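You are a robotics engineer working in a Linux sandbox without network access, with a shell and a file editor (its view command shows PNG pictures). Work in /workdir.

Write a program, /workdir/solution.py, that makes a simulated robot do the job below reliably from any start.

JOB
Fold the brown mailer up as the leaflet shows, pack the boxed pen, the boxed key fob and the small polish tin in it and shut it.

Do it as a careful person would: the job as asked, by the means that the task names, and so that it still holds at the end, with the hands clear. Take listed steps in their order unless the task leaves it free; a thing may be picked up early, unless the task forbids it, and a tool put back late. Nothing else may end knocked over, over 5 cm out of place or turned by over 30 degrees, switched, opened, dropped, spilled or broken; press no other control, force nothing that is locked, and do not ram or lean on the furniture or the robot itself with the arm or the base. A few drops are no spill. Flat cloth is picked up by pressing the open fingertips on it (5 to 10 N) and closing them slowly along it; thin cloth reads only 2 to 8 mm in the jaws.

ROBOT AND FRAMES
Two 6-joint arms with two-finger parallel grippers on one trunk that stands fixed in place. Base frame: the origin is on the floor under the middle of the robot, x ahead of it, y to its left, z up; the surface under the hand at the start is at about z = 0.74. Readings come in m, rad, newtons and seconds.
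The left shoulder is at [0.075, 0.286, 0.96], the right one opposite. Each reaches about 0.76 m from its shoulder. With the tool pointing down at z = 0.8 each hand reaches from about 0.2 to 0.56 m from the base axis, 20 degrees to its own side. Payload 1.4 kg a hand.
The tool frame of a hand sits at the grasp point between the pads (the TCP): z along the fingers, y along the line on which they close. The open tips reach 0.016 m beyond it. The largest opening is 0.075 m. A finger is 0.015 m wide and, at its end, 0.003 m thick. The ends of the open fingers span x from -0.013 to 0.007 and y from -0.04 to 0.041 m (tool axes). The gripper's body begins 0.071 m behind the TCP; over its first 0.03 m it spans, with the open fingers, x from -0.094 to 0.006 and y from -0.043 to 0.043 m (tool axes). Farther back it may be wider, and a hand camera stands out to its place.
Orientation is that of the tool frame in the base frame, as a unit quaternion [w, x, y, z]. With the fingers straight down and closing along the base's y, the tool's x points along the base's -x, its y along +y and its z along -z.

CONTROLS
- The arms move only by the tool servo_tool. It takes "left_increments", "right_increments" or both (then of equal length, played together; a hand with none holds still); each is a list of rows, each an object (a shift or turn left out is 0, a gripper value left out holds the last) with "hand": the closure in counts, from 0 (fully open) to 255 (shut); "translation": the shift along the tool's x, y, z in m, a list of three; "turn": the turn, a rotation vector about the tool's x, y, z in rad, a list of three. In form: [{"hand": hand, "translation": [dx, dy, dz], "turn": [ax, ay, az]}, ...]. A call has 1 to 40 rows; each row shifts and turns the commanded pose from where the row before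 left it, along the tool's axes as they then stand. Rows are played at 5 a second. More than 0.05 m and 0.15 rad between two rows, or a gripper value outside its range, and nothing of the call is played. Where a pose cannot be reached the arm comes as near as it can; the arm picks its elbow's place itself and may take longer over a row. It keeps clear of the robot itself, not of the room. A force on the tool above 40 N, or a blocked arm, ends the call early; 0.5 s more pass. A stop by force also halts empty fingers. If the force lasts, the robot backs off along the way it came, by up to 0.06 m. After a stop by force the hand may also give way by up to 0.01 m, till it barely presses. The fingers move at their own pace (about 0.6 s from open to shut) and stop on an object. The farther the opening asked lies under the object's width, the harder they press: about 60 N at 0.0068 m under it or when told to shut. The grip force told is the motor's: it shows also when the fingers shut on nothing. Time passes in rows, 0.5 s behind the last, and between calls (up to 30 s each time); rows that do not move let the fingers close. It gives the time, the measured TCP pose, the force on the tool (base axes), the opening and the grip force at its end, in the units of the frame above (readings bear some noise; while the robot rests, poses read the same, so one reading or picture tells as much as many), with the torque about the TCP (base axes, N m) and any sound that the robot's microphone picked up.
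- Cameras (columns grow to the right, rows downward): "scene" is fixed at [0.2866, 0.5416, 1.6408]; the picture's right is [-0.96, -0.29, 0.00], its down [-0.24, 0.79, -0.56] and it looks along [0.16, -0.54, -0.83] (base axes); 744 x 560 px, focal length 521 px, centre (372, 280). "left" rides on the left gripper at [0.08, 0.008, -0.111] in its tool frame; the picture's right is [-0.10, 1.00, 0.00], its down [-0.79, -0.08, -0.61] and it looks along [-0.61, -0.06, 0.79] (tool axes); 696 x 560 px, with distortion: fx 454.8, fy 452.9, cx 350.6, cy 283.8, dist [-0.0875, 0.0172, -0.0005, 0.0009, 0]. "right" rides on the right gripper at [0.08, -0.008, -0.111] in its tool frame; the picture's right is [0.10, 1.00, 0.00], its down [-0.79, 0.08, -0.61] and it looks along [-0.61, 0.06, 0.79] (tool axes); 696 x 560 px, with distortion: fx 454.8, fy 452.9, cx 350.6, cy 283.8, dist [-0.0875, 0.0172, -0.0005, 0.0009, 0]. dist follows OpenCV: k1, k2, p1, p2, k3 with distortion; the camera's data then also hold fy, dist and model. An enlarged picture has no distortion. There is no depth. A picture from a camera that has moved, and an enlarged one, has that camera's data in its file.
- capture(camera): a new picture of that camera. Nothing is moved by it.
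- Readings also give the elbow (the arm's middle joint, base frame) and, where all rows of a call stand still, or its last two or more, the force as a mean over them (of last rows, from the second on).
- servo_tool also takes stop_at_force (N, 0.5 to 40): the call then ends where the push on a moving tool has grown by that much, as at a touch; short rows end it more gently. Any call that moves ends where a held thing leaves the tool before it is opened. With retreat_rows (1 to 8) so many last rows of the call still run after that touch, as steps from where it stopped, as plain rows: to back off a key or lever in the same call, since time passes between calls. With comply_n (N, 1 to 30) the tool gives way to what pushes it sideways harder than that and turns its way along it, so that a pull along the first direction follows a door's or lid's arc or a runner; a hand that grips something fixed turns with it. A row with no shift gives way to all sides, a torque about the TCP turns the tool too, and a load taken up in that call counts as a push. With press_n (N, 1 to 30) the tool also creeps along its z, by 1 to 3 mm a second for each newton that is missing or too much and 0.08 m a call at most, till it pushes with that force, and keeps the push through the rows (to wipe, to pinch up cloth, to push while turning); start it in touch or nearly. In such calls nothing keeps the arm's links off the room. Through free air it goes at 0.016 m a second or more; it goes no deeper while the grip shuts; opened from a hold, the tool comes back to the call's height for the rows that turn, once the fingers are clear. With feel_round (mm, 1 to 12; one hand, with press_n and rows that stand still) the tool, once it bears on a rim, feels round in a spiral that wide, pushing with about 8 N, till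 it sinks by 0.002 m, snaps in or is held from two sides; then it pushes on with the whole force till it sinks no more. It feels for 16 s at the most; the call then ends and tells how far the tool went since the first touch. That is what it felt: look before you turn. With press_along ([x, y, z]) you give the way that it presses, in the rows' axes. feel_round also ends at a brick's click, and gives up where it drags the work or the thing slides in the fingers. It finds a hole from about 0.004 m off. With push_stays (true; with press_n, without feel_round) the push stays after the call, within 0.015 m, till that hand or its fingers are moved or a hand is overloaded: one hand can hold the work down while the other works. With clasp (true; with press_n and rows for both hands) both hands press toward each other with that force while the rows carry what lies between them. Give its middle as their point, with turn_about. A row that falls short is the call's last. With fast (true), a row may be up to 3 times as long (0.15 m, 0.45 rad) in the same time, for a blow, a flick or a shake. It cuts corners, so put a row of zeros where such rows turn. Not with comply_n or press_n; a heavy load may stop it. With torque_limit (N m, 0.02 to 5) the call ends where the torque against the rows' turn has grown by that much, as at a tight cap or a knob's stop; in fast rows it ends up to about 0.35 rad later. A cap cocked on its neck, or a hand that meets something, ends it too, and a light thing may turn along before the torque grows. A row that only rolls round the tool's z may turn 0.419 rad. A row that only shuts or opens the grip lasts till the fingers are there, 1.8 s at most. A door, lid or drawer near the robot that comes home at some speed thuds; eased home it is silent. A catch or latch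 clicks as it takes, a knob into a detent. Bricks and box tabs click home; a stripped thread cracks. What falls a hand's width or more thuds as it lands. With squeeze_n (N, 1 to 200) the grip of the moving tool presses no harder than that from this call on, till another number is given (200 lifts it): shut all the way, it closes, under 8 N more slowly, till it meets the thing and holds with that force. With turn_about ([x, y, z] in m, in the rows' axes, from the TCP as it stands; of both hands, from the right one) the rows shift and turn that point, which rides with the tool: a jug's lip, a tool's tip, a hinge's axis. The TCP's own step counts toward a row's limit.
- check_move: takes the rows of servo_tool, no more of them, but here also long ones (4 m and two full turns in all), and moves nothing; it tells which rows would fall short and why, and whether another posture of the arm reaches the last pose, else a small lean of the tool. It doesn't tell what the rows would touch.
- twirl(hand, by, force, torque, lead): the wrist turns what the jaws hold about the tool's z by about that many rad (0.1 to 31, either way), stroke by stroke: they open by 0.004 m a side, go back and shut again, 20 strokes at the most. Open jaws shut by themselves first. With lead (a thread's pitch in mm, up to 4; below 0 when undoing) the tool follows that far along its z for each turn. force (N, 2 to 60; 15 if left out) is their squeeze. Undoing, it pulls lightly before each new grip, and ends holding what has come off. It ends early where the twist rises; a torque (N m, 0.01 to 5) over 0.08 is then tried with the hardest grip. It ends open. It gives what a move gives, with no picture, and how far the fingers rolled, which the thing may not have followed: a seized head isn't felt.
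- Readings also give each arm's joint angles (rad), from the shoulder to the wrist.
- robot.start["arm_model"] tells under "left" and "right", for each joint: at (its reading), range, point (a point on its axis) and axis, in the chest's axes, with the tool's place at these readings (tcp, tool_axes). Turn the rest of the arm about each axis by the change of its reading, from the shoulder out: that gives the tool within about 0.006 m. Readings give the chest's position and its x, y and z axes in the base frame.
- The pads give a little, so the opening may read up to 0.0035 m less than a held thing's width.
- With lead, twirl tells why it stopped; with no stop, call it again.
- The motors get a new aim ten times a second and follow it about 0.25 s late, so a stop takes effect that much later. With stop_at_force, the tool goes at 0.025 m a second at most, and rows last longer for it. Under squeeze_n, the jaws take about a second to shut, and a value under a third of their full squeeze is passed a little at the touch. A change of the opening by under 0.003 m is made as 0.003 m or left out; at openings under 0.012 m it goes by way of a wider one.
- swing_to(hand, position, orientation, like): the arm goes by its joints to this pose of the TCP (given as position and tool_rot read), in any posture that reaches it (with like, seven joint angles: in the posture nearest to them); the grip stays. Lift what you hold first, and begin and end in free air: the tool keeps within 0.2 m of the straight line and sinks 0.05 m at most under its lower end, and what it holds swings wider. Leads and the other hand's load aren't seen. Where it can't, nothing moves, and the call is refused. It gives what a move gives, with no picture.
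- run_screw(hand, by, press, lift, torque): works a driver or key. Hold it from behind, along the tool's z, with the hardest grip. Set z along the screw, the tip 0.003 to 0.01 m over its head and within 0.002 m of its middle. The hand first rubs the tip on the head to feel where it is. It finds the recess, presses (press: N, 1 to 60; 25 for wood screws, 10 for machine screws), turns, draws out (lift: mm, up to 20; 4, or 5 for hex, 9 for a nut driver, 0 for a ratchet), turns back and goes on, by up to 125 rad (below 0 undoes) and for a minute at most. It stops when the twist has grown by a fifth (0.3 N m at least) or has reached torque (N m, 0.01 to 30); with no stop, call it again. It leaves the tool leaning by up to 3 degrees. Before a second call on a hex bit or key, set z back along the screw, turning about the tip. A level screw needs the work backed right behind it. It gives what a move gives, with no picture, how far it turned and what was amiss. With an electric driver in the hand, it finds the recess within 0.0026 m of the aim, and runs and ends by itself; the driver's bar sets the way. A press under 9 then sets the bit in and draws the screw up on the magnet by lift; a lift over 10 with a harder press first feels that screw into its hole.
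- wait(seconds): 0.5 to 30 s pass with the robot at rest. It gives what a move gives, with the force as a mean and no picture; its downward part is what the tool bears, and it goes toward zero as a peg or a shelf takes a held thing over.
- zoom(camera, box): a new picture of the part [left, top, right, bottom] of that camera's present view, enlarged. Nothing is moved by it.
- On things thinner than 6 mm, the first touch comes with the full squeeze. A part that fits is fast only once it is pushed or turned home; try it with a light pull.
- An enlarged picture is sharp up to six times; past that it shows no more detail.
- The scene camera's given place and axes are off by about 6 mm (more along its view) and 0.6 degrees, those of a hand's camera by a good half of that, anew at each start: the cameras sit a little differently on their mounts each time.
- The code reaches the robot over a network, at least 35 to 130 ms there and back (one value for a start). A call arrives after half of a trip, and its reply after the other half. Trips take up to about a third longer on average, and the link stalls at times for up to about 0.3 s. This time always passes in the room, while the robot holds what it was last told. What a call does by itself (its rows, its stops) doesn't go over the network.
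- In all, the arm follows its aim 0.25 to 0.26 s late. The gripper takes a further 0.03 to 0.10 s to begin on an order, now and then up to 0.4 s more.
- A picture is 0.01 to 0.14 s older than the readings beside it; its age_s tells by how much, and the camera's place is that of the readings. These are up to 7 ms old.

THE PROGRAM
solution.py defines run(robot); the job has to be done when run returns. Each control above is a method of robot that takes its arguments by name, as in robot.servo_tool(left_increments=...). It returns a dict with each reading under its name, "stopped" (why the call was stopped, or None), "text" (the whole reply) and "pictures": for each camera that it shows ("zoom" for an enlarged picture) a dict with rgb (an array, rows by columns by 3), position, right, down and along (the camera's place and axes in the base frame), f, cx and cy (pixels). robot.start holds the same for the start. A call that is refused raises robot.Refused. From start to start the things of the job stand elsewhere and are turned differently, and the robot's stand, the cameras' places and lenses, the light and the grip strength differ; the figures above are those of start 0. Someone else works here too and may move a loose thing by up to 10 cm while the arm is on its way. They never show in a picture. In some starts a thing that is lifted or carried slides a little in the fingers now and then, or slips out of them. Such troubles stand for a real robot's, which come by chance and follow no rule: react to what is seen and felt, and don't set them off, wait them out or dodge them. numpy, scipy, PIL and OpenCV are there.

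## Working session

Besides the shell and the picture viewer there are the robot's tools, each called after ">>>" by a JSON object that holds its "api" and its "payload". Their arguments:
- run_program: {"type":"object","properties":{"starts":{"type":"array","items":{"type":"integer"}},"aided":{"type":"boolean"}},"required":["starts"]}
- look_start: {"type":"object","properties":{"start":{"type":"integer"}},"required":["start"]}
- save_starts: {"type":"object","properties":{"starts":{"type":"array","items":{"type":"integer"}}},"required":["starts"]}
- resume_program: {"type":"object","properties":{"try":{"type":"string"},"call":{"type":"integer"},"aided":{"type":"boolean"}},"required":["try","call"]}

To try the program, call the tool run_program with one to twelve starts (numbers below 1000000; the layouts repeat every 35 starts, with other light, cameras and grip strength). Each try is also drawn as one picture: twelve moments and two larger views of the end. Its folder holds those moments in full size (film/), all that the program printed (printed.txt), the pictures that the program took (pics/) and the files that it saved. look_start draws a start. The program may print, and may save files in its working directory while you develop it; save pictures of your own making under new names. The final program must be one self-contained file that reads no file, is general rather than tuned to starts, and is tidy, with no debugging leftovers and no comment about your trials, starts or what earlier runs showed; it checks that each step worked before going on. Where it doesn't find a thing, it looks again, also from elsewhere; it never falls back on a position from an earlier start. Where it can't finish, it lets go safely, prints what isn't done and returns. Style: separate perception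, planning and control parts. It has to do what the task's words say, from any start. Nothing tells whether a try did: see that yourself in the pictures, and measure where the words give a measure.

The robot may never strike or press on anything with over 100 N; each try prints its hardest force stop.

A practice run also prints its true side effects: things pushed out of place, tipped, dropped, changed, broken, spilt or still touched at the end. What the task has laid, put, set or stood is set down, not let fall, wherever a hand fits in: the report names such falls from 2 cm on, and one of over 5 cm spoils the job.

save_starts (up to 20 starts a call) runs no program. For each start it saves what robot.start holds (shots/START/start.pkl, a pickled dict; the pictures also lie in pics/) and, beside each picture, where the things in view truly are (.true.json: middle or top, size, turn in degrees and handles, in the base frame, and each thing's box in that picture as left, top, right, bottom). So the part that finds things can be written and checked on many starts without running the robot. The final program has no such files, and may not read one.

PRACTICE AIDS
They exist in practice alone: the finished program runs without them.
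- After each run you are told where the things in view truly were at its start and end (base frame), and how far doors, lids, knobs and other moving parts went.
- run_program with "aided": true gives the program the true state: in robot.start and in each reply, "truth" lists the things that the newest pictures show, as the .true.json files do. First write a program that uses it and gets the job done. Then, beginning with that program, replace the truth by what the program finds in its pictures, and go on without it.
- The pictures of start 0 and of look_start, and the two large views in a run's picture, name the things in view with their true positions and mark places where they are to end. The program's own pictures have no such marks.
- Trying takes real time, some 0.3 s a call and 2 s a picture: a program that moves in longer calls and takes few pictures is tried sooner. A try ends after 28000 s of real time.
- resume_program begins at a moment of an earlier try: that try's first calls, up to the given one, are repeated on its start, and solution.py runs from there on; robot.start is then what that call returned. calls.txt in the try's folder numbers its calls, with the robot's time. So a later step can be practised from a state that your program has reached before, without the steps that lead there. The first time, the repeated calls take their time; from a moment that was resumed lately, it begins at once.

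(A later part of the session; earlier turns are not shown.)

```bash
cd /workdir; cat src/moves.py
```

```text
from plan import *
# ======================================================================================================================
# Planning: moves on the mailer. Each holds many candidates side by side until one is picked.
# ======================================================================================================================

KEPT_SHARE, ELASTIC = 0.6, 12
STIFFNESS = 1.0
HOLDING = 15
GAP_TO_HOOK = 0.008


def tip_against(turn, point, direction, half_thickness=0.0025):
    """Pose of the shut gripper whose tip, coming along the direction, just touches the plane through the point."""
    corners = np.array([(x, y * half_thickness, 0) for x in (0.0055, -0.005) for y in (1, -1)])
    lead = (turned(np.swapaxes(turn, -1, -2), direction) @ corners.T).max(-1, keepdims=True)
    return pose(turn, point - direction * lead) @ shift(-Z * TIP)


def crease_torque(name):
    """Torque at which a crease gives way."""
    outline = PANELS[name].outline
    on_crease = np.abs((outline - PANELS[name].hinge[:2]) @ PANELS[name].outward[:2]) < 1e-4
    return STIFFNESS * np.ptp(outline[on_crease] @ PANELS[name].axis[:2])


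class Move:
    """Candidates for a move of one hand; the attributes named in varied hold a row for each."""
    varied, refinements = (), ()
    liking = 0

    def pick(self, which):
        move = type(self).__new__(type(self))
        move.__dict__.update(self.__dict__)
        for name in self.varied:
            setattr(move, name, getattr(self, name)[which])
        return move

    def stations(self):
        raise NotImplementedError

    def swept(self):
        """Spheres of the picked candidate's arm all along the move."""
        return np.array([station.spheres(self.hand, ...) for station in self.stations()])


class Press(Move):
    """The shut fingertips press on a level panel while the world goes through the given states."""
    varied = ('turn', 'spot', 'liking')
    width = 0

    def __init__(self, hand, worlds, spots, likings=0):
        turns = orientations(62.5, 12.5)
        which, where = grid(range(len(turns)), range(len(spots)))
        self.hand, self.worlds = hand, worlds
        self.turn, self.spot = turns[which], np.c_[spots, np.full(len(spots), CARD)][where]
        self.liking = -0.15 * self.turn[:, 2, 2] + np.broadcast_to(likings, len(spots))[where]

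    def at(self, place, height=0.0):
        return tip_against(self.turn, apply(place, self.spot) + Z * height, -Z)

    def clear(self, place):
        return self.at(place, 0.009) @ shift(-Z * 0.04)

    def strain(self, move):
        """How near the mailer is to spinning or tipping under this hold during the other hand's move."""
        place, worst = self.worlds[0].place, 0
        for point, force in move.loads():
            point, force = apply(inv(place), point), turned(inv(place), force)
            moment = np.cross(point - self.spot, force)
            bearing = self.spot[..., :2] + moment[..., 1::-1] * [1, -1] / (HOLDING - force[2])
            beyond = np.abs(bearing) - np.stack(np.broadcast_arrays(0.045, np.maximum(np.abs(self.spot[..., 1]), 0.08)), -1)
            worst = np.maximum(worst, np.abs(moment[..., 2]) + 10 * np.maximum(beyond, 0).max(-1))
        return worst

    def stations(self):
        touch = [name for name, frame in self.worlds[0].frames().items() if frame[2, 2] > 0.999] + ['table']
        chain = self.worlds[0].chains[self.hand]
        joints = chain.solve(self.at(self.worlds[-1].place))[0]
        aimed = chain.tool(joints + chain.effort(joints, -Z * HOLDING) * (1 / GAINS + FLEX))
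        return ([Station(aimed, 0, self.worlds[0].emptied(), ['table'], 0.5)]
                + [Station(self.at(world.place), 0, world, touch) for world in self.worlds[::-1]]
                + [Station(self.clear(world.place), 0, world) for world in (self.worlds[0], self.worlds[-1])])


class Sweep(Move):
    """A fingertip turns a panel about its crease by way of a spot on that panel or on one that it carries."""
    on_table, stiffer = False, 1.0

    def __init__(self, hand, world, name, carrier, end):
        self.hand, self.world, self.name, self.carrier = hand, world, name, carrier
        self.start, self.end = world.folds[name], end
        self.way, self.axis = np.sign(end - self.start), world.crease(name)[1]
        self.between = [each for each in carried(name)[1:] if carrier in carried(each)]
        self.stop = 90 if 'outer wall' in name else np.inf

    def bent(self, angle):
        """The share of its full torque with which the crease resists."""
        return np.clip((angle - self.start) / (ELASTIC + 0.6 * self.start), -1, 1)

    def loaded(self, angle):
        """The world with the panel pushed to this angle. Past its stop, the creases farther out take the rest."""
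        folds = {self.name: min(angle, self.stop)}
        for name in self.between:
            fold = self.world.folds[name] + self.bent(angle) * (5 + 4 * np.cos(min(angle, 90) * DEG))
            folds[name] = fold + (90 - fold) * max(angle - self.stop, 0) / 180
        return self.world.but(folds=folds)

    def relaxed(self, angle, share=1):
        """The world as the creases spring back from that push."""
        folds = self.loaded(angle).folds
        for name in [self.name] + self.between:
            rest = max(self.world.folds[name], KEPT_SHARE * (folds[name] - ELASTIC))
            folds[name] += share * (rest - folds[name])
        return self.world.but(folds=folds)

    def turn_in(self, world):
        swing = sum(world.folds[name] - self.world.folds[name] for name in [self.name] + self.between
                    if PANELS[name].axis @ PANELS[self.name].axis > 0.9)
        return rot(self.follow, swing * DEG) @ self.turn

    def angles(self):
        return np.linspace(self.start, self.end, int(abs(self.end - self.start) / 22) + 2)

    def worlds(self):
        return [self.loaded(angle) for angle in self.angles()] + [self.relaxed(self.end)]

    def loads(self):
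        return [(apply(self.loaded(a).frames()[self.carrier], self.spot), self.push(a)) for a in self.angles()]

    def lever(self, angle):
        """From the crease that is being bent to the spot."""
        world = self.loaded(angle)
        point, axis = world.crease(self.name if angle <= self.stop else self.between[0])
        arm = apply(world.frames()[self.carrier], self.spot) - point
        return arm - axis * (arm @ axis)[..., None]

    def ahead(self, angle):
        return unit(np.cross(self.axis, self.lever(angle)))

    def resistance(self, angle):
        return self.bent(angle) * crease_torque(self.name) / np.linalg.norm(self.lever(angle))

    def push(self, angle):
        """Force that it takes to keep the panel at this angle."""
        return self.ahead(angle) * self.resistance(angle) * self.stiffer

    def exits(self):
        return self.world, self.relaxed(self.end)

    def station(self, world):
        return Station(self.at(world), self.width, world, self.touch, self.reach)

    def stations(self):
        return ([self.station(self.loaded(angle)) for angle in self.angles()]
                + [Station(self.clear(world), self.width, world) for world in self.exits()])


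class Hook(Sweep):
    """The pad of an open finger takes a panel by its edge: by friction while it lies flat, else from behind."""
    varied = ('turn', 'follow', 'side', 'spot', 'liking')
    preload = 3.5

    def __init__(self, hand, world, name, carrier, end, spots, outward, width=OPEN):
        super().__init__(hand, world, name, carrier, end)
        self.outward, self.width = unit(np.r_[outward, 0]), width
        frame = world.frames()[carrier]
        raised = apply(frame, np.r_[spots[0], 0])[2] - TABLE
        self.on_table = raised < GAP_TO_HOOK
        self.depth = np.clip(raised - (0.001 if self.on_table else 0.0035), 0, 0.013)
        self.touch, self.reach = carried(name) + ['table'], 0.018 + self.depth
        along = turned(frame, np.cross(Z, self.outward))
        level = unit(np.cross(along, Z))
        tilt, lean, skew, follow, facing, where = grid(*self.choices(raised), (1, -1), range(len(spots)))
        square = axes(-Z, facing[:, None] * along)
        self.turn = rot(Z, skew * DEG) @ rot(along, tilt * DEG) @ rot(level, lean * DEG) @ square
        self.side, self.follow = np.sign(square[:, :, 1] @ level), np.outer(follow, self.axis)
        self.spot = np.c_[spots, np.zeros(len(spots))][where]
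        self.liking = -0.003 * np.abs(lean) - 0.008 * np.abs(skew) - 0.002 * np.abs(tilt - 12)
        self.liking += self.on_table * (0.4 * follow - 0.005 * np.abs(lean))

    def choices(self, raised):
        """Tilts under the edge, leans along it, skews, and shares of the panel's turn that the hand may follow."""
        if raised < GAP_TO_HOOK:
            return (10, 14), np.arange(-15, 16, 5), (-5, 0, 5), (0.6, 0.9)
        if self.start < 22:
            return (10, 20, 30), np.arange(-30, 31, 10), (-5, 0, 5), (0.15, 0.3, 0.5)
        return np.arange(-15, 61, 15), np.arange(-60, 61, 15), (-20, 0, 20), (0, 0.25, 0.5)

    def at(self, world, off=0.0):
        frame, turn = world.frames()[self.carrier], self.turn_in(world)
        normal, along = frame[:3, 2], turned(frame, np.cross(Z, self.outward))
        finger = turn[..., 2] - along * (turn[..., 2] @ along)[..., None]
        finger = unit(finger - normal * np.maximum(finger @ normal, 0)[..., None])
        side = np.asarray(self.side)[..., None]
        point = apply(frame, self.spot) + finger * self.depth + np.maximum(turn[..., 1] * side, [-1, -1, 0]) * off
        lowest = TABLE + 0.005 * np.abs(turn[..., 2, 0])
        grounded = self.on_table and world.folds[self.name] == self.start
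        point[..., 2] = lowest if grounded else np.maximum(point[..., 2], lowest)
        return pose(turn, point) @ shift(-Z * TIP - Y * side * self.width / 2)

    def clear(self, world):
        return self.at(world, 0.016) @ shift(-Z * (0.02 + self.depth))

    def inward(self, angle):
        return -turned(self.loaded(angle).frames()[self.carrier], self.outward)

    def push(self, angle):
        """Force on the panel: what turns it, and a push towards the crease that keeps the pad on the edge."""
        world = self.loaded(angle)
        slant = -self.turn_in(world)[:, 2] @ world.frames()[self.carrier][:3, 2]
        needed = 1 if self.on_table else np.clip(1.5 * slant - 0.8, 0, 1)
        return super().push(angle) + self.inward(angle) * self.preload * needed


class Push(Sweep):
    """The shut fingertips push on a panel's face."""
    varied = ('turn', 'follow', 'spot', 'liking')
    refinements = 0.15, 0.1, 0.06
    width, reach = 0, 0.04

    def __init__(self, hand, world, name, carrier, end, spots):
        super().__init__(hand, world, name, carrier, end)
        turns, self.touch = orientations(90, 18, 10), [carrier]
        which, follow, where = grid(range(len(turns)), (0, 0.3, 0.6, 0.9), range(len(spots)))
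        self.follow, self.liking = np.outer(follow, self.axis), -0.1 * follow - 0.1 * where
        self.turn = rot(self.follow, (self.start - end) / 2 * DEG) @ turns[which]
        self.spot = np.c_[spots, np.full(len(spots), CARD * (self.way < 0))][where]

    def scattered(self, spread, copies=16):
        """The candidates, each along with others like it."""
        move = self.pick(np.repeat(np.arange(len(self.turn)), copies))
        first, last = np.random.default_rng(0).normal(0, spread, (2, len(move.turn), 3))
        first[::copies] = last[::copies] = 0
        move.turn = rot(first) @ move.turn
        move.follow = move.follow + (last - first) / max(abs(self.end - self.start) * DEG, 1)
        return move

    def at(self, world, off=0.0):
        frame = world.frames()[self.carrier]
        direction = self.way * frame[:3, 2]
        return tip_against(self.turn_in(world), apply(frame, self.spot) - direction * off, direction)

    def clear(self, world):
        return self.at(world, 0.016) @ shift(-Z * 0.03)

    def station(self, world):
        """The finger's flank may meet the panel's edge, but must not reach far through its plane."""
        frame = world.frames()[self.carrier] @ shift(Z * (0.012 if self.way > 0 else -0.029))
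        return super().station(world.but(things={'beyond': Slab(frame, PANELS[self.carrier].sides, 0.02)}))


class Ear(Push):
    """Pushes an ear in while the fingertips sink, so that their friction draws its wall in rather than out."""

    def __init__(self, hand, world, name, end):
        self.wall = PANELS[name].parent
        self.leaning = min(world.folds[self.wall], 84)
        spots = np.array([(0.092, 0.146), (0.098, 0.146)]) * [1 if 'back' in name else -1, SIGN[hand]]
        super().__init__(hand, world.but(folds={self.wall: self.leaning}), name, name, end, spots)

    def loaded(self, angle):
        return self.world.but(folds={self.name: angle, self.wall: np.interp(angle, (60, self.end), (self.leaning, 88))})

    def at(self, world, off=0.0):
        drawn = (world.folds[self.wall] - self.leaning) / (88 - self.leaning)
        return shift(-Z * 0.018 * drawn ** 2) @ super().at(world, off)

    def push(self, angle):
        return super().push(angle) - Z * np.interp(angle, (80, 120), (0, 1))


class Rock(Push):
    """Pressing on the raised lid rocks the blank on its back crease, so that its front comes off the table."""

    def __init__(self, hand, world):
        spots = [(x, y * SIGN[hand]) for x in (0.16, 0.18) for y in (0.02, 0.06)]
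        super().__init__(hand, world, 'back wall', 'lid', world.folds['back wall'] - 17, spots)

    def loaded(self, angle):
        return rocked(self.world, self.start - angle)

    def relaxed(self, angle, share=1):
        return self.loaded(angle + share * (self.start - angle))

    def resistance(self, angle):
        return -0.3


class Recline(Push):
    """Bends the lid back, out of the way of the side walls."""

    def __init__(self, hand, world, end):
        super().__init__(hand, world, 'lid', 'lid', end, [(0.22, y * SIGN[hand]) for y in (0, 0.04, 0.08)])

    def relaxed(self, angle, share=1):
        return self.loaded(angle * (1 - 0.8 * share))

    def resistance(self, angle):
        return -0.6


def rocked(world, angle):
    point, axis = world.crease('back wall')
    return world.but(about(point, axis, -angle * DEG) @ world.place)


class Prop(Hook):
    """A finger goes under the front wall while the blank is rocked, and bears it when the floor is pressed down."""
    preload = 1

    def __init__(self, hand, rock):
        spots = [(-0.1315, y * SIGN[hand]) for y in (0.04, 0.075)]
        super().__init__(hand, rock.world.but(folds={'front wall': 27}), 'front wall', 'front wall', 42, spots, (-1, 0))
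        self.depth, self.reach, self.lifted = 0.018, 0.036, rock.loaded(rock.end)
        self.liking = self.liking + 0.8 * self.turn[:, :, 2] @ self.world.place[:3, 0]

    def choices(self, raised):
        return np.arange(25, 51, 5), np.arange(-30, 31, 10), (-20, -10, 0, 10, 20), (0,)

    def bent(self, angle):
        return 1

    def relaxed(self, angle, share=1):
        return self.loaded(angle + share * (KEPT_SHARE * (angle - ELASTIC) - angle))

    def stations(self):
        return super().stations() + [Station(tools, self.width, self.lifted, self.touch, self.reach)
                                     for tools in (self.at(self.world), self.clear(self.world))]


class Tug(Sweep):
    """The fingers take an ear by its faces and draw its wall upright."""
    varied = ('turn', 'spot', 'liking')
    width, follow, reach = 0.034, np.zeros(3), 0.05

    def __init__(self, hand, world, wall):
        ear, way = f'{hand} {wall.split()[0]} ear', 1 if wall == 'back wall' else -1
        super().__init__(hand, world.but(folds={ear: 88}), wall, ear, max(world.folds[wall] + 1, 92))
        self.between, self.touch = [], [f'{hand} front ear', f'{hand} back ear']
        pitch, lean, facing, y = grid(np.arange(-60, 61, 5), (-6, 0, 6), (1, -1), (0.126, 0.134))
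        self.turn = world.place[:3, :3] @ rot(X, lean * DEG) @ rot(Y, pitch * DEG) @ axes(-Z, facing[:, None] * X)
        self.spot = np.c_[np.full(len(y), 0.107 * way), y * SIGN[hand], np.full(len(y), CARD / 2)]
        self.liking = -0.002 * np.abs(pitch) - 0.02 * np.abs(lean) - 10 * (y - 0.126)

    def at(self, world):
        return pose(self.turn, apply(world.frames()[self.carrier], self.spot)) @ shift(-Z * TIP)

    def clear(self, world):
        return shift(Z * 0.04) @ self.at(world)

    def push(self, angle):
        return 2.5 * self.ahead(angle) - 10 * Z

    def exits(self):
        return self.world, self.loaded(self.end)


class Roll(Sweep):
    """One of the open fingers rolls an inner wall over and down, until the two stand on either side of the wall."""
    varied = ('turn', 'side', 'spot', 'liking')
    width, follow, reach = OPEN, np.zeros(3), 0.075

    def __init__(self, hand, world, side):
        super().__init__(hand, world, f'{side} outer wall', f'{side} inner wall', 228)
        self.touch = carried(self.name) + [f'{side} front ear', f'{side} back ear']
        self.inside = -SIGN[side] * world.place[:3, 1]
        pitch, skew, facing, x = grid(np.arange(-50, 51, 5), (-6, 0, 6), (1, -1), (-0.02, -0.01, 0, 0.015))
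        self.turn = rot(Z, skew * DEG) @ rot(self.inside, pitch * DEG) @ axes(-Z, facing[:, None] * world.place[:3, 0])
        self.side = np.sign(self.turn[:, :, 1] @ self.inside)
        self.spot = np.c_[x, np.full(len(x), 0.231 * SIGN[side]), 0 * x]
        self.liking = -0.002 * np.abs(pitch) - 5 * np.abs(x) - 0.02 * np.abs(skew)

    def at(self, world, off=0.0):
        frame, side = world.frames()[self.carrier], np.asarray(self.side)[..., None]
        direction = frame[:3, 2]
        corner = tip_against(self.turn, apply(frame, self.spot) - direction * off, direction, 0.0015)
        return corner @ shift(-Y * side * (OPEN / 2 + 0.0015))

    def astride(self):
        """Where the fingers close on the double wall."""
        point = apply(self.loaded(270).frames()[self.carrier], self.spot) - self.inside * 0.0049
        return tip_against(self.turn, point, -Z)

    def clear(self, world):
        return shift(Z * 0.03) @ self.at(world, 0.02)

    def exits(self):
        return self.world,

    def worlds(self):
        return [self.loaded(angle) for angle in self.angles()]

    def stations(self):
        done = self.loaded(270)
        return super().stations() + [Station(self.astride(), OPEN, done, self.touch, self.reach),
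                                     Station(self.astride() @ shift(-Z * 0.08), 0.035, done)]


def ranked(move, others=None):
    """The possible candidates, best first, with their merits."""
    merits = rate(move.hand, move.stations(), others)
    for spread in move.refinements:
        move = move.pick(np.argsort(-merits - move.liking)[:30]).scattered(spread)
        merits = rate(move.hand, move.stations(), others)
    order = np.argsort(-merits - move.liking)
    order = order[merits[order] > GOOD_ENOUGH]
    return move.pick(order), merits[order]


def best(moves, others=None):
    """The best candidate of any of the moves and its merit, or None."""
    found = [(move.pick(0), merits[0]) for move, merits in (ranked(move, others) for move in moves) if len(merits)]
    return max(found, key=lambda each: each[1] + each[0].liking, default=(None, -1))


def best_pair(move, holder, tries=14):
    """The best candidates of a move and of the other hand's hold that keep clear of each other, and their merit."""
    move, merits = ranked(move)
    if not len(merits):
        return None, None, -np.inf
    holder, hold_merits = ranked(holder)
    result, top = (None, None, -np.inf), -np.inf
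    if len(hold_merits):
        some = np.unique(np.geomspace(1, len(hold_merits), 500).astype(int) - 1)
        holder, hold_merits = holder.pick(some), hold_merits[some]
        held = np.array([station.spheres(holder.hand, ...) for station in holder.stations()[:2]])
        for k in np.unique(np.geomspace(1, len(merits), tries).astype(int) - 1):
            one = move.pick(k)
            if merits[k] + one.liking + holder.liking.max() <= top:
                break
            both = np.minimum(np.minimum(hold_merits, merits[k]), merit(apart(held, one.swept()).min(0)))
            scores = np.where(both > GOOD_ENOUGH, both + holder.liking + one.liking - holder.strain(one), -np.inf)
            if scores.max() > top:
                top, result = scores.max(), (one, holder.pick(scores.argmax()), scores.max())
    return result


class Gaze(Move):
    """The hand's camera looks at a point from free air."""
    varied = ('tools', 'liking')

    def __init__(self, hand, world, point, mount, width, distances=(0.24, 0.3), steepest=60):
        turns = orientations(steepest, 15)
        which, distance = grid(range(len(turns)), distances)
        cameras = pose(turns[which] @ rot(X, -0.12), point - turns[which][:, :, 2] * distance[:, None])
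        self.hand, self.world, self.width, self.tools = hand, world, width, cameras @ inv(mount)
        self.liking = np.zeros(len(which))

    def stations(self):
        return [Station(tools, self.width, self.world) for tools in (self.tools, self.tools @ shift(Z * 0.03))]


FLOOR_SPOTS = [(x, y) for x in (-0.03, -0.01, 0.01, 0.03) for y in (-0.08, -0.03, 0.03, 0.08)]


def side_spots(hand):
    return [(x, y * SIGN[hand]) for x in (-0.04, -0.02, 0, 0.02, 0.04) for y in (0.125, 0.145, 0.165)]


def free_edges(name):
    """Who may take a wall by which edge: hand, panel, spots on its edge and the way outward there."""
    if name == 'back wall':
        return [('left', 'left lid wing', [(0.2372, 0.112), (0.2345, 0.1195)], (0.94, 0.34))]
    if name == 'front wall':
        return [(hand, name, [(-0.1315, y) for y in (-0.075, -0.04, 0.04, 0.075)], (-1, 0)) for hand in HANDS]
    side = name.split()[0]
    return [(side, f'{side} inner wall', [(x, 0.249 * SIGN[side]) for x in (0, -0.03, 0.03)], (0, SIGN[side]))]


def wall_moves(world, name, peak):
    """The next moves towards bending a wall to the peak angle, each with the spots where the other hand may hold."""
    options = []
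    for hand, carrier, spots, outward in free_edges(name):
        raised = apply(world.frames()[carrier], np.r_[spots[0], 0])[2] - TABLE
        if raised < GAP_TO_HOOK:
            end, width, holds = 42 if carrier == name else 30, OPEN, FLOOR_SPOTS
        elif 'outer' in name:
            end, width, holds = peak, OPEN, FLOOR_SPOTS
        elif world.folds[name] < 22:
            end, width, holds = 90, OPEN, FLOOR_SPOTS
        else:
            end, width, holds = peak, 0.032, FLOOR_SPOTS + side_spots(OTHER[hand])
        options.append((Hook(hand, world, name, carrier, end, spots, outward, width), holds))
    return options


def rocking_moves(world):
    """How one hand rocks the blank, the other props the front wall, and the first then presses the floor down."""
    plans = []
    for hand in HANDS:
        rock, quality = best([Rock(hand, world.but())])
        if rock:
            prop = Prop(OTHER[hand], rock)
            prop = prop.pick(rate(prop.hand, prop.stations()[:1], rock.swept()) > GOOD_ENOUGH)
            spots = [(x, y) for x, y in FLOOR_SPOTS if abs(x) < 0.02]
            prop, holder, score = best_pair(prop, Press(hand, prop.worlds(), spots))
            plans += [(min(quality + 0.5, score), rock, prop, holder)] if prop else []
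    if not plans:
        raise Trouble('no way to get under the front wall')
    return max(plans, key=lambda plan: plan[0])[1:]


def ear_moves(world, name, peak):
    side = name.split()[0]
    return [(Ear(side, world, name, peak), FLOOR_SPOTS + side_spots(OTHER[side]))]


def places_between(first, last, count):
    ends = [(*place[:2, 3], heading(place)) for place in (first, last)]
    return on_table(*np.linspace(*ends, count).T)


def drag_presses(world, goal):
    """A press for each hand with which the two drag the mailer to the goal."""
    worlds = [world.but(place) for place in places_between(world.place, goal, 3)]
    presses, others = {}, None
    for hand in HANDS[::-1]:
        spots = [(x, y * SIGN[hand]) for x in (0, 0.035) for y in (0.07, 0.14, 0.21)]
        presses[hand], _ = best([Press(hand, worlds, spots, [-abs(abs(y) - 0.14) - x for x, y in spots])], others)
        if presses[hand] is None:
            raise Trouble(f'the {hand} hand cannot drag the mailer')
        others = presses[hand].swept()
    return presses
```

```bash
cd /workdir; cat dev/lab.py dev/dry.py dev/ed.py last.sh; cat src/see.py; cat dev/vis.py
```

```text
import sys,pickle,traceback,functools,time
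sys.path.insert(0,'/workdir/src');sys.path.insert(0,'/workdir/dev')
from job import *
np.set_printoptions(precision=1,suppress=True,linewidth=220)
SHORT={n:''.join(w[0] for w in n.split()).upper()+('g' if 'wing' in n else '') for n in PANELS}
JOBS=[];MID={n:np.r_[(p.outline.max(0)+p.outline.min(0))/2,CARD/2] for n,p in PANELS.items()}
class Spy:
    "counts calls and keeps the truth"
    def __init__(s,robot,n=0,truth=None):
        s.robot=robot;s.n=n;s.truth=truth or {};s.start=robot.start;s.Refused=robot.Refused;s.note(robot.start)
    def note(s,r):
        s.clock=r.get('clock',s.__dict__.get('clock',0));s.fresh=set()
        for t in r.get('truth') or []: k=t['name'].replace('brown mailer ','');s.truth[k]=t;s.fresh.add(k)
        hid=[n for n in PANELS if n not in s.fresh and n!='floor' and s.fresh&set(carried(n))]
        if hid and 'brown mailer' in s.fresh:
            m=s.truth['brown mailer'];P=pose(rot(Z,(m['yaw']+90)*DEG),np.array(m['centre'])-[0,0,CARD/2]);F={n:s.truth.get(n,{}).get('now',0) for n in PANELS}
            def f(x):
                fr=panel_frames({**F,**dict(zip(hid,x))})
                return np.r_[np.ravel([apply(P@fr[n],MID[n])-s.truth[n]['centre'] for n in s.fresh&PANELS.keys()])*1e3,(x-[F[n] for n in hid])*.01]
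            for n,a in zip(hid,least_squares(f,[F[n]+1. for n in hid]).x): s.truth.setdefault(n,{})['now']=a
    def __getattr__(s,name):
        def f(**kw):
            s.n+=1;r=getattr(s.robot,name)(**kw);s.note(r);s.last=r
            if r.get('sound'): print('   sound',s.n,r['sound'])
            for k,v in r.items():
                if v and ('out of reach' in k or k=='stopped'): print('   !!',s.n,k,str(v)[:300])
            return r
        return f
class Lab(Job):
    @property
    def spy(s): return s.body.robot
    def tplace(s):
        t=s.spy.truth['brown mailer'];return on_table(*t['centre'][:2],(t['yaw']+90)*DEG)
    def state(s):
        t=s.spy.truth;m=t['brown mailer']
        return '(%.3f %.3f %.3f y%d t%d) '%(*m['centre'],m['yaw']+90,m['tilt'])+' '.join('%s%s%.0f'%(SHORT[n],'=' if n in s.spy.fresh else '~',t[n]['now']) for n in PANELS if n in t and abs(t[n]['now'])>1.5)
    def note(s,tag,move=None):
        e=''
        if move is not None:
            a=s.arms[move.hand];e=s.world.place[:3,:3].T@(apply(a.tool,Z*TIP)-apply(a.goal,Z*TIP))*1e3
            e='%s F%s k%.1f'%(e,s.world.place[:3,:3].T@a.felt(),getattr(move,'stiffer',0))
        print(' ',tag,s.spy.n,'%.0fs'%s.spy.clock,e,s.state())
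    def sync(s,cam='scene'):
        if cam: s.body.look(cam)
        if cam!='scene': s.body.look('scene')
        t=s.spy.truth
        for n in PANELS:
            if n in t: s.world.folds[n]=t[n]['now']
        P=s.tplace();D=inv(s.world.place)@P@s.fix
        if np.abs(D[:2,3]).max()>.0015 or abs(heading(D))>1.1*DEG: s.world.place=P@s.fix
        if 'order board' in t:
            b=t['order board'];s.world.things['board']=Slab.block(on_table(*b['centre'][:2],b['yaw']*DEG),.13,.25,.036)
    def begin(s):
        JOBS.append(s)
        v=View(s.spy.start['pictures']['scene']);s.world.place=M=find_blank(v)[0]
        s.world.things['leaflet']=backdrop(s.world)
        for h in HANDS: s.park(h)
        s.world.place=s.tplace();s.fix=np.eye(4)
        Pc=apply(inv(v.T)@M,[.09,0,0]);c=v.px(Pc);r=v.f[0]*.28/Pc[2]
        v=s.body.zoom('scene',np.clip([c[0]-r*1.33,c[1]-r,c[0]+r*1.33,c[1]+r],0,[v.w,v.h,v.w,v.h]))
        s.sync()
        for h in HANDS: s.calibrate(h)
        s.sync();print(s.spy.truth.keys()-PANELS.keys())
    def save(s,name):
        spy=s.spy;s.body.robot=None;pickle.dump((s.__dict__,spy.n,spy.truth),open(f'ck_{name}.pkl','wb'));s.body.robot=spy;print('CK',name,spy.n)
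    def tell(s,m,merit=None):
        if m is None: print('NO MOVE');raise Trouble('no move')
        R=s.world.place[:3,:3].T@m.turn
        print(type(m).__name__,m.hand,getattr(m,'name',''),'%.0f'%getattr(m,'end',0),'z',R[:,2]*10,'x',R[:,0]*10,'spot',m.spot*1e3,'f%.2f'%np.linalg.norm(getattr(m,'follow',0)),'' if merit is None else '%.2f'%merit)
def restore(robot,path,cls=Lab):
    d,n,truth=pickle.load(open('/workdir/runs/'+path,'rb'));j=cls.__new__(cls);j.__dict__.update(d);j.body.robot=Spy(robot,n,truth);JOBS.append(j);return j
def quiet(f):
    @functools.wraps(f)
    def g(robot):
        out=sys.stdout;sys.stdout=open('log.txt','w',buffering=1);t=time.time()
        try: f(robot)
        except Exception as e:
            for j in JOBS[-1:]: j.save('fail')
            print(''.join(traceback.format_exception(e)[-4:])[-900:]);out.write('EXC '+repr(e)[:200]+'\n')
        finally: print('real %.0f'%(time.time()-t));sys.stdout=out
    return g
def load(path):
    d,n,truth=pickle.load(open('/workdir/runs/'+path,'rb'));j=Lab.__new__(Lab);j.__dict__.update(d);j.truth=truth;return j
def why(move,n=3,others=None):
    "the limiting item of the best candidates"
    h=move.hand;st=move.stations();ch=st[0].world.chains[h];sol=[ch.solve(s.tools) for s in st];mg=np.min([m for q,m in sol],0)
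    me=rate(h,st,others);print('cands',len(mg),'reachable',(mg>.05).sum(),'ok',(me>GOOD_ENOUGH).sum())
    for k in np.argsort(-np.where(mg>.05,2+me,mg))[:n]:
        items=[]
        for i,s in enumerate(st):
            sp=s.spheres(h,k);touch,reach=s.contact+((),.02)[len(s.contact):]
            D={name:sl.distance(sp)-RADII for name,sl in s.world.slabs().items()};D['table']=sp[:,2]-TABLE-RADII;D['stand']=STAND.distance(sp)-RADII+(DEPTHS<-.5)
            for name,d in D.items():
                if name in touch: d=np.where(DEPTHS>TIP-reach,d+1,d)
                items.append((d.min(),i,name,DEPTHS[d.argmin()]))
        R=st[-1].world.place[:3,:3].T@st[0].tools[k][:3,:3];w=min(items)
        print('  merit %.2f margin %.2f z'%(me[k],mg[k]),R[:,2]*10,'x',R[:,0]*10,'%.4f st%d %s depth %.3f'%w)
"runs solution.run against an ideal robot, to catch errors before a real try"
import sys,os,numpy as np,pickle;sys.path.insert(0,'/workdir');sys.path.insert(0,'/workdir/dev')
os.makedirs('/tmp/dry',exist_ok=True);os.chdir('/tmp/dry')
import lab;from lab import *
class R:
    start={};Refused=KeyError
def send(s,aims,widths=(),**o):
    s.robot.n+=1;s.robot.clock+=.5+.2*len(next(iter(aims.values())))
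    for h in aims:
        a=s.arms[h]
        if h in dict(widths): a.opening=a.width=dict(widths)[h][-1]
        m=min(a.chain.solve(a.goal)[1],1)
        if m<0: print('UNREACH',h,m)
Body.send=send;Arm.tool=property(lambda s:s.goal);Body.look=lambda s,c:None;Body.drive=lambda s,*a,**k:{}
Lab.sync=lambda s,*a,**k:None;Lab.note=lambda s,*a,**k:None
import solution;solution.run(R());print(open('log.txt').read()[-int(sys.argv[1]) if len(sys.argv)>1 else -2500:])
def sub(f,a,b):
    f='/workdir/'+f;s=open(f).read();assert s.count(a)>=1,(f,a);open(f,'w').write(s.replace(a,b))
def between(f,a,b,new):
    f='/workdir/'+f;s=open(f).read();i=s.index(a);k=s.index(b,i) if b else len(s);open(f,'w').write(s[:i]+new+s[k:])
#!/bin/bash
d=$(ls -d /workdir/runs/* | tail -1); echo $d; cat $d/log.txt
from box import *
import sys; sys.path.insert(0,'/workdir/dev')
from vis import View, mount as camera_mount
import numpy as np,cv2
from kin import *
from model import *
FLAT_P,FLAT_N=flat_edges()
class View:
    def __init__(s,pic):
        s.T=pose(np.linalg.svd(np.c_[pic['right'],pic['down'],pic['along']])[0]@np.linalg.svd(np.c_[pic['right'],pic['down'],pic['along']])[2],pic['position'])
        s.f=np.array([pic['f'],pic.get('fy',pic['f'])]);s.c=np.array([pic['cx'],pic['cy']])-.5
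        rgb=np.ascontiguousarray(pic['rgb'])
        s.valid=np.ones(rgb.shape[:2],np.uint8)
        if pic.get('dist') is not None and np.any(pic['dist']):
            K=np.array([[s.f[0],0,s.c[0]],[0,s.f[1],s.c[1]],[0,0,1]])
            rgb=cv2.undistort(rgb,K,np.asarray(pic['dist'],float))
        s.rgb=rgb;s.h,s.w=rgb.shape[:2]
        x=cv2.GaussianBlur(rgb.astype(np.float32),(0,0),.8);s.x=x
        s.F=x[...,0]-x[...,2]
        g=cv2.GaussianBlur(x,(0,0),1.2)
        dark=((g.max(2)<110)&(g[...,0]-g[...,2]<.16*g.max(2)+4)).astype(np.uint8)
        s.dark=cv2.morphologyEx(dark,cv2.MORPH_OPEN,np.ones((9,9),np.uint8))
        s.hidden=cv2.dilate(s.dark,np.ones((11,11),np.uint8))
        s.hidden[:3]=s.hidden[-3:]=1;s.hidden[:,:3]=s.hidden[:,-3:]=1
    def px(s,Pc): return Pc[...,:2]/np.maximum(Pc[...,2:],1e-3)*s.f+s.c
    def at(s,img,p,border=0):
        p=np.asarray(p,np.float32);sh=p.shape[:-1]
        if p.ndim==2: p=p[None]
        o=cv2.remap(img,p[...,0].copy(),p[...,1].copy(),cv2.INTER_LINEAR,borderMode=cv2.BORDER_CONSTANT,borderValue=border)
        return o.reshape(sh+img.shape[2:])
def small(x): return pose(rot(x[3:6]),x[:3])
def fit_flat(v,C,coarse=True,ranges=(14,9,6,4,3,3),sig=(.012,.08)):
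    """C: camera pose in the blank's frame; returns the refined pose, information, rms, count"""
    C0=C.copy()
    if coarse:
        Fb=cv2.GaussianBlur(np.where(v.dark>0,0,v.F).astype(np.float32),(0,0),4);ok=1-cv2.dilate(v.dark,np.ones((21,21),np.uint8))
        gx=np.clip(cv2.Sobel(Fb,cv2.CV_32F,1,0)/8,-5,5)*ok;gy=np.clip(cv2.Sobel(Fb,cv2.CV_32F,0,1)/8,-5,5)*ok
        best=(-1e9,C)
        sh=np.arange(-72,73,4);S=np.stack(np.meshgrid(sh,sh),-1).reshape(-1,1,2)
        for roll in np.radians([-6,-4,-2,0,2,4,6]):
            Cr=C0@pose(rz(roll));Pc=app(inv(Cr),FLAT_P);p=v.px(Pc);n=v.px(app(inv(Cr),FLAT_P+FLAT_N*1e-3))-p
            k=(Pc[:,2]>.03)&(p[:,0]>-40)&(p[:,0]<v.w+40)&(p[:,1]>-40)&(p[:,1]<v.h+40)
            p=p[k];n=n[k]/np.linalg.norm(n[k],axis=1)[:,None]
            sc=-(v.at(gx,p+S)*n[:,0]+v.at(gy,p+S)*n[:,1]).sum(1);i=sc.argmax()
            if sc[i]>best[0]: best=(sc[i],Cr@pose(rot([S[i,0,1]/v.f[1],-S[i,0,0]/v.f[0],0])))
        C=best[1]
    W0=np.diag([1/sig[0]**2]*3+[1/sig[1]**2]*3)
    tang=np.c_[-FLAT_N[:,1],FLAT_N[:,0],FLAT_N[:,2]]
    for rg in ranges:
        Pc=app(inv(C),FLAT_P);p=v.px(Pc);t=v.px(app(inv(C),FLAT_P+tang*1e-3))-p
        n=np.c_[t[:,1],-t[:,0]];n/=np.linalg.norm(n,axis=1)[:,None]+1e-9
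        n*=np.sign(((v.px(app(inv(C),FLAT_P+FLAT_N*1e-3))-p)*n).sum(1))[:,None]
        k=(Pc[:,2]>.03)&(v.at(v.hidden,p,1)==0)
        if k.sum()<12: return C,np.zeros((6,6)),9,0,0
        Pc=Pc[k];p=p[k];n=n[k]
        d=np.arange(-rg-1,rg+1.01,.5);q=p[:,None]+d[None,:,None]*n[:,None]
        f=v.at(v.F,q);g=(f[:,:-4]-f[:,4:])*(v.at(v.hidden,q,1)[:,2:-2]==0);d=d[2:-2]
        i=np.clip((g*np.exp(-.5*(d/(rg*1.2))**2)).argmax(1),1,len(d)-2);r=np.arange(len(i))
        a,b,c=g[r,i-1],g[r,i],g[r,i+1];off=d[i]+.5*np.clip(.5*(a-c)/np.minimum(a-2*b+c,-1e-6),-1,1)
        good=b>8
        z=Pc[:,2];J3=np.c_[n[:,0]*v.f[0]/z,n[:,1]*v.f[1]/z,-(n[:,0]*v.f[0]*Pc[:,0]+n[:,1]*v.f[1]*Pc[:,1])/z**2]
        J=np.c_[-J3,np.cross(J3,Pc)]
        D=inv(C0)@C;x0=np.r_[D[:3,3],rotvec(D[:3,:3])];x=np.zeros(6)
        for it in range(6):
            e=off-J@x;w=good/(1+(e/max(rg/4,.7))**2)**2/max(rg/3,1)**2/2
            Hh=J.T@(J*w[:,None]);x=np.linalg.solve(Hh+W0,J.T@(w*off)-W0@x0)
        C=C@small(x)
    e=off-J@x;inl=good&(np.abs(e)<1.5)
    return C,Hh,float(np.sqrt(np.mean(e[inl]**2))) if inl.any() else 9,int(inl.sum()),inl.mean()
def draw_flat(v,C):
    im=v.rgb.copy();Pc=app(inv(C),FLAT_P)
    for p in v.px(Pc[Pc[:,2]>.02]): cv2.circle(im,tuple(int(round(a*8)) for a in np.clip(p,-9e3,9e3)),10,(0,255,255),-1,cv2.LINE_AA,3)
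    return im
def mount(h):
    g=1 if h=='left' else -1
    z=unit([-.6092,-.0595*g,.7908]);x=unit([-.0975*g,.9952,0])
    return pose(frame(z,x=x),[.0805,.0078*g,-.111])
APEX=np.array([.0068,.0388,.0145])
def find_tips(views,h):
    """pixel places of the two open fingertips"""
    v=views[0];g=np.mean([w.x.max(2) for w in views],0);out=[]
    for s in(-1,1):
        p=v.px(app(inv(mount(h)),APEX*[1,s,1])).round().astype(int)
        roi=g[p[1]-40:p[1]+110,p[0]-70:p[0]+70]
        body=np.median(roi[120:145,70+s*30-5:70+s*30+5]);bg=np.median(roi[:12])
        if bg<body*1.4: return None
        m=(roi<(body+bg)/2).astype(np.uint8);m=cv2.morphologyEx(m,cv2.MORPH_OPEN,np.ones((3,3),np.uint8))
        n,lab=cv2.connectedComponents(m);k=lab[135,70+s*30]
        if k==0: return None
        m=lab==k;top=np.nonzero(m.any(1))[0][0]
        if top<3: return None
        x0=int(np.nonzero(m[top:top+3])[1].mean())
        if not 12<x0<128: return None
        sub=roi[top-3:top+6,x0-11:x0+12];bg=np.median(roi[max(top-7,0):top-2,x0-11:x0+12]);body=roi[top+5:top+9,x0-3:x0+4].min()
        a=np.clip((bg-sub)/(bg-body)*1.3-.15,0,1);wd=a.sum(1)
        cum=np.r_[0,np.cumsum(wd)];y=np.interp(12,cum,np.arange(len(cum)))-.5-2.3
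        if not 25<cum[-1]<90: return None
        r=int(round(y+2));x=(a[max(r-1,0):r+2].sum(0)*np.arange(23)).sum()/a[max(r-1,0):r+2].sum()
        out.append([p[0]-70+x0-11+x,p[1]-40+top-3+y])
    return np.array(out)
def fit_mount(v,tips,h):
    X=mount(h);P=APEX*[[1,-1,1],[1,1,1]];sg=np.r_[[.003]*3,[.005]*3];x=np.zeros(6)
    f=lambda x:(v.px(app(inv(X@small(x*sg)),P))-tips).ravel()/.5
    for _ in range(3):
        e=f(x);J=np.array([(f(x+1e-3*d)-e)/1e-3 for d in np.eye(6)]).T
        x=x-np.linalg.solve(J.T@J+np.eye(6),J.T@e+x)
    return X@small(x*sg)
def plane_pose(x,y,yaw): return pose(rz(yaw),[x,y,TABLE])
def find_blank(v,C=None):
    """search the table top for the flat blank; returns its pose"""
    C=v.T if C is None else C
    s=.005;X,Y=np.meshgrid(np.arange(-.15,1.05,s),np.arange(-.55,.95,s),indexing='ij')
    p=v.px(app(inv(C),np.stack([X,Y,0*X+TABLE+TH],-1)))
    x=v.at(cv2.GaussianBlur(v.x,(0,0),1.),p);c=(x[...,0]-x[...,2])/(x.sum(2)+30)
    ok=(x.sum(2)>120)
    n=150;best=(-1e9,)
    gx=np.clip(cv2.Sobel(c,cv2.CV_32F,0,1),-.2,.2);gy=np.clip(cv2.Sobel(c,cv2.CV_32F,1,0),-.2,.2)
    ok=cv2.erode(ok.astype(np.uint8),np.ones((3,3)));gx=cv2.GaussianBlur(gx*ok,(0,0),1);gy=cv2.GaussianBlur(gy*ok,(0,0),1)
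    for a in np.radians(np.arange(-90,91,2.)):
        R=rz(a);P=np.round(FLAT_P@R.T/s).astype(int)+n//2;N=FLAT_N@R.T
        tx=np.zeros((n,n),np.float32);ty=tx.copy();np.add.at(tx,(P[:,0],P[:,1]),-N[:,0]);np.add.at(ty,(P[:,0],P[:,1]),-N[:,1])
        sc=cv2.matchTemplate(gx,tx,cv2.TM_CCORR)+cv2.matchTemplate(gy,ty,cv2.TM_CCORR);i,j=np.unravel_index(sc.argmax(),sc.shape)
        if sc[i,j]>best[0]: best=(sc[i,j],plane_pose(X[i+n//2,0],Y[0,j+n//2],a))
    return best[1],best[0]
```

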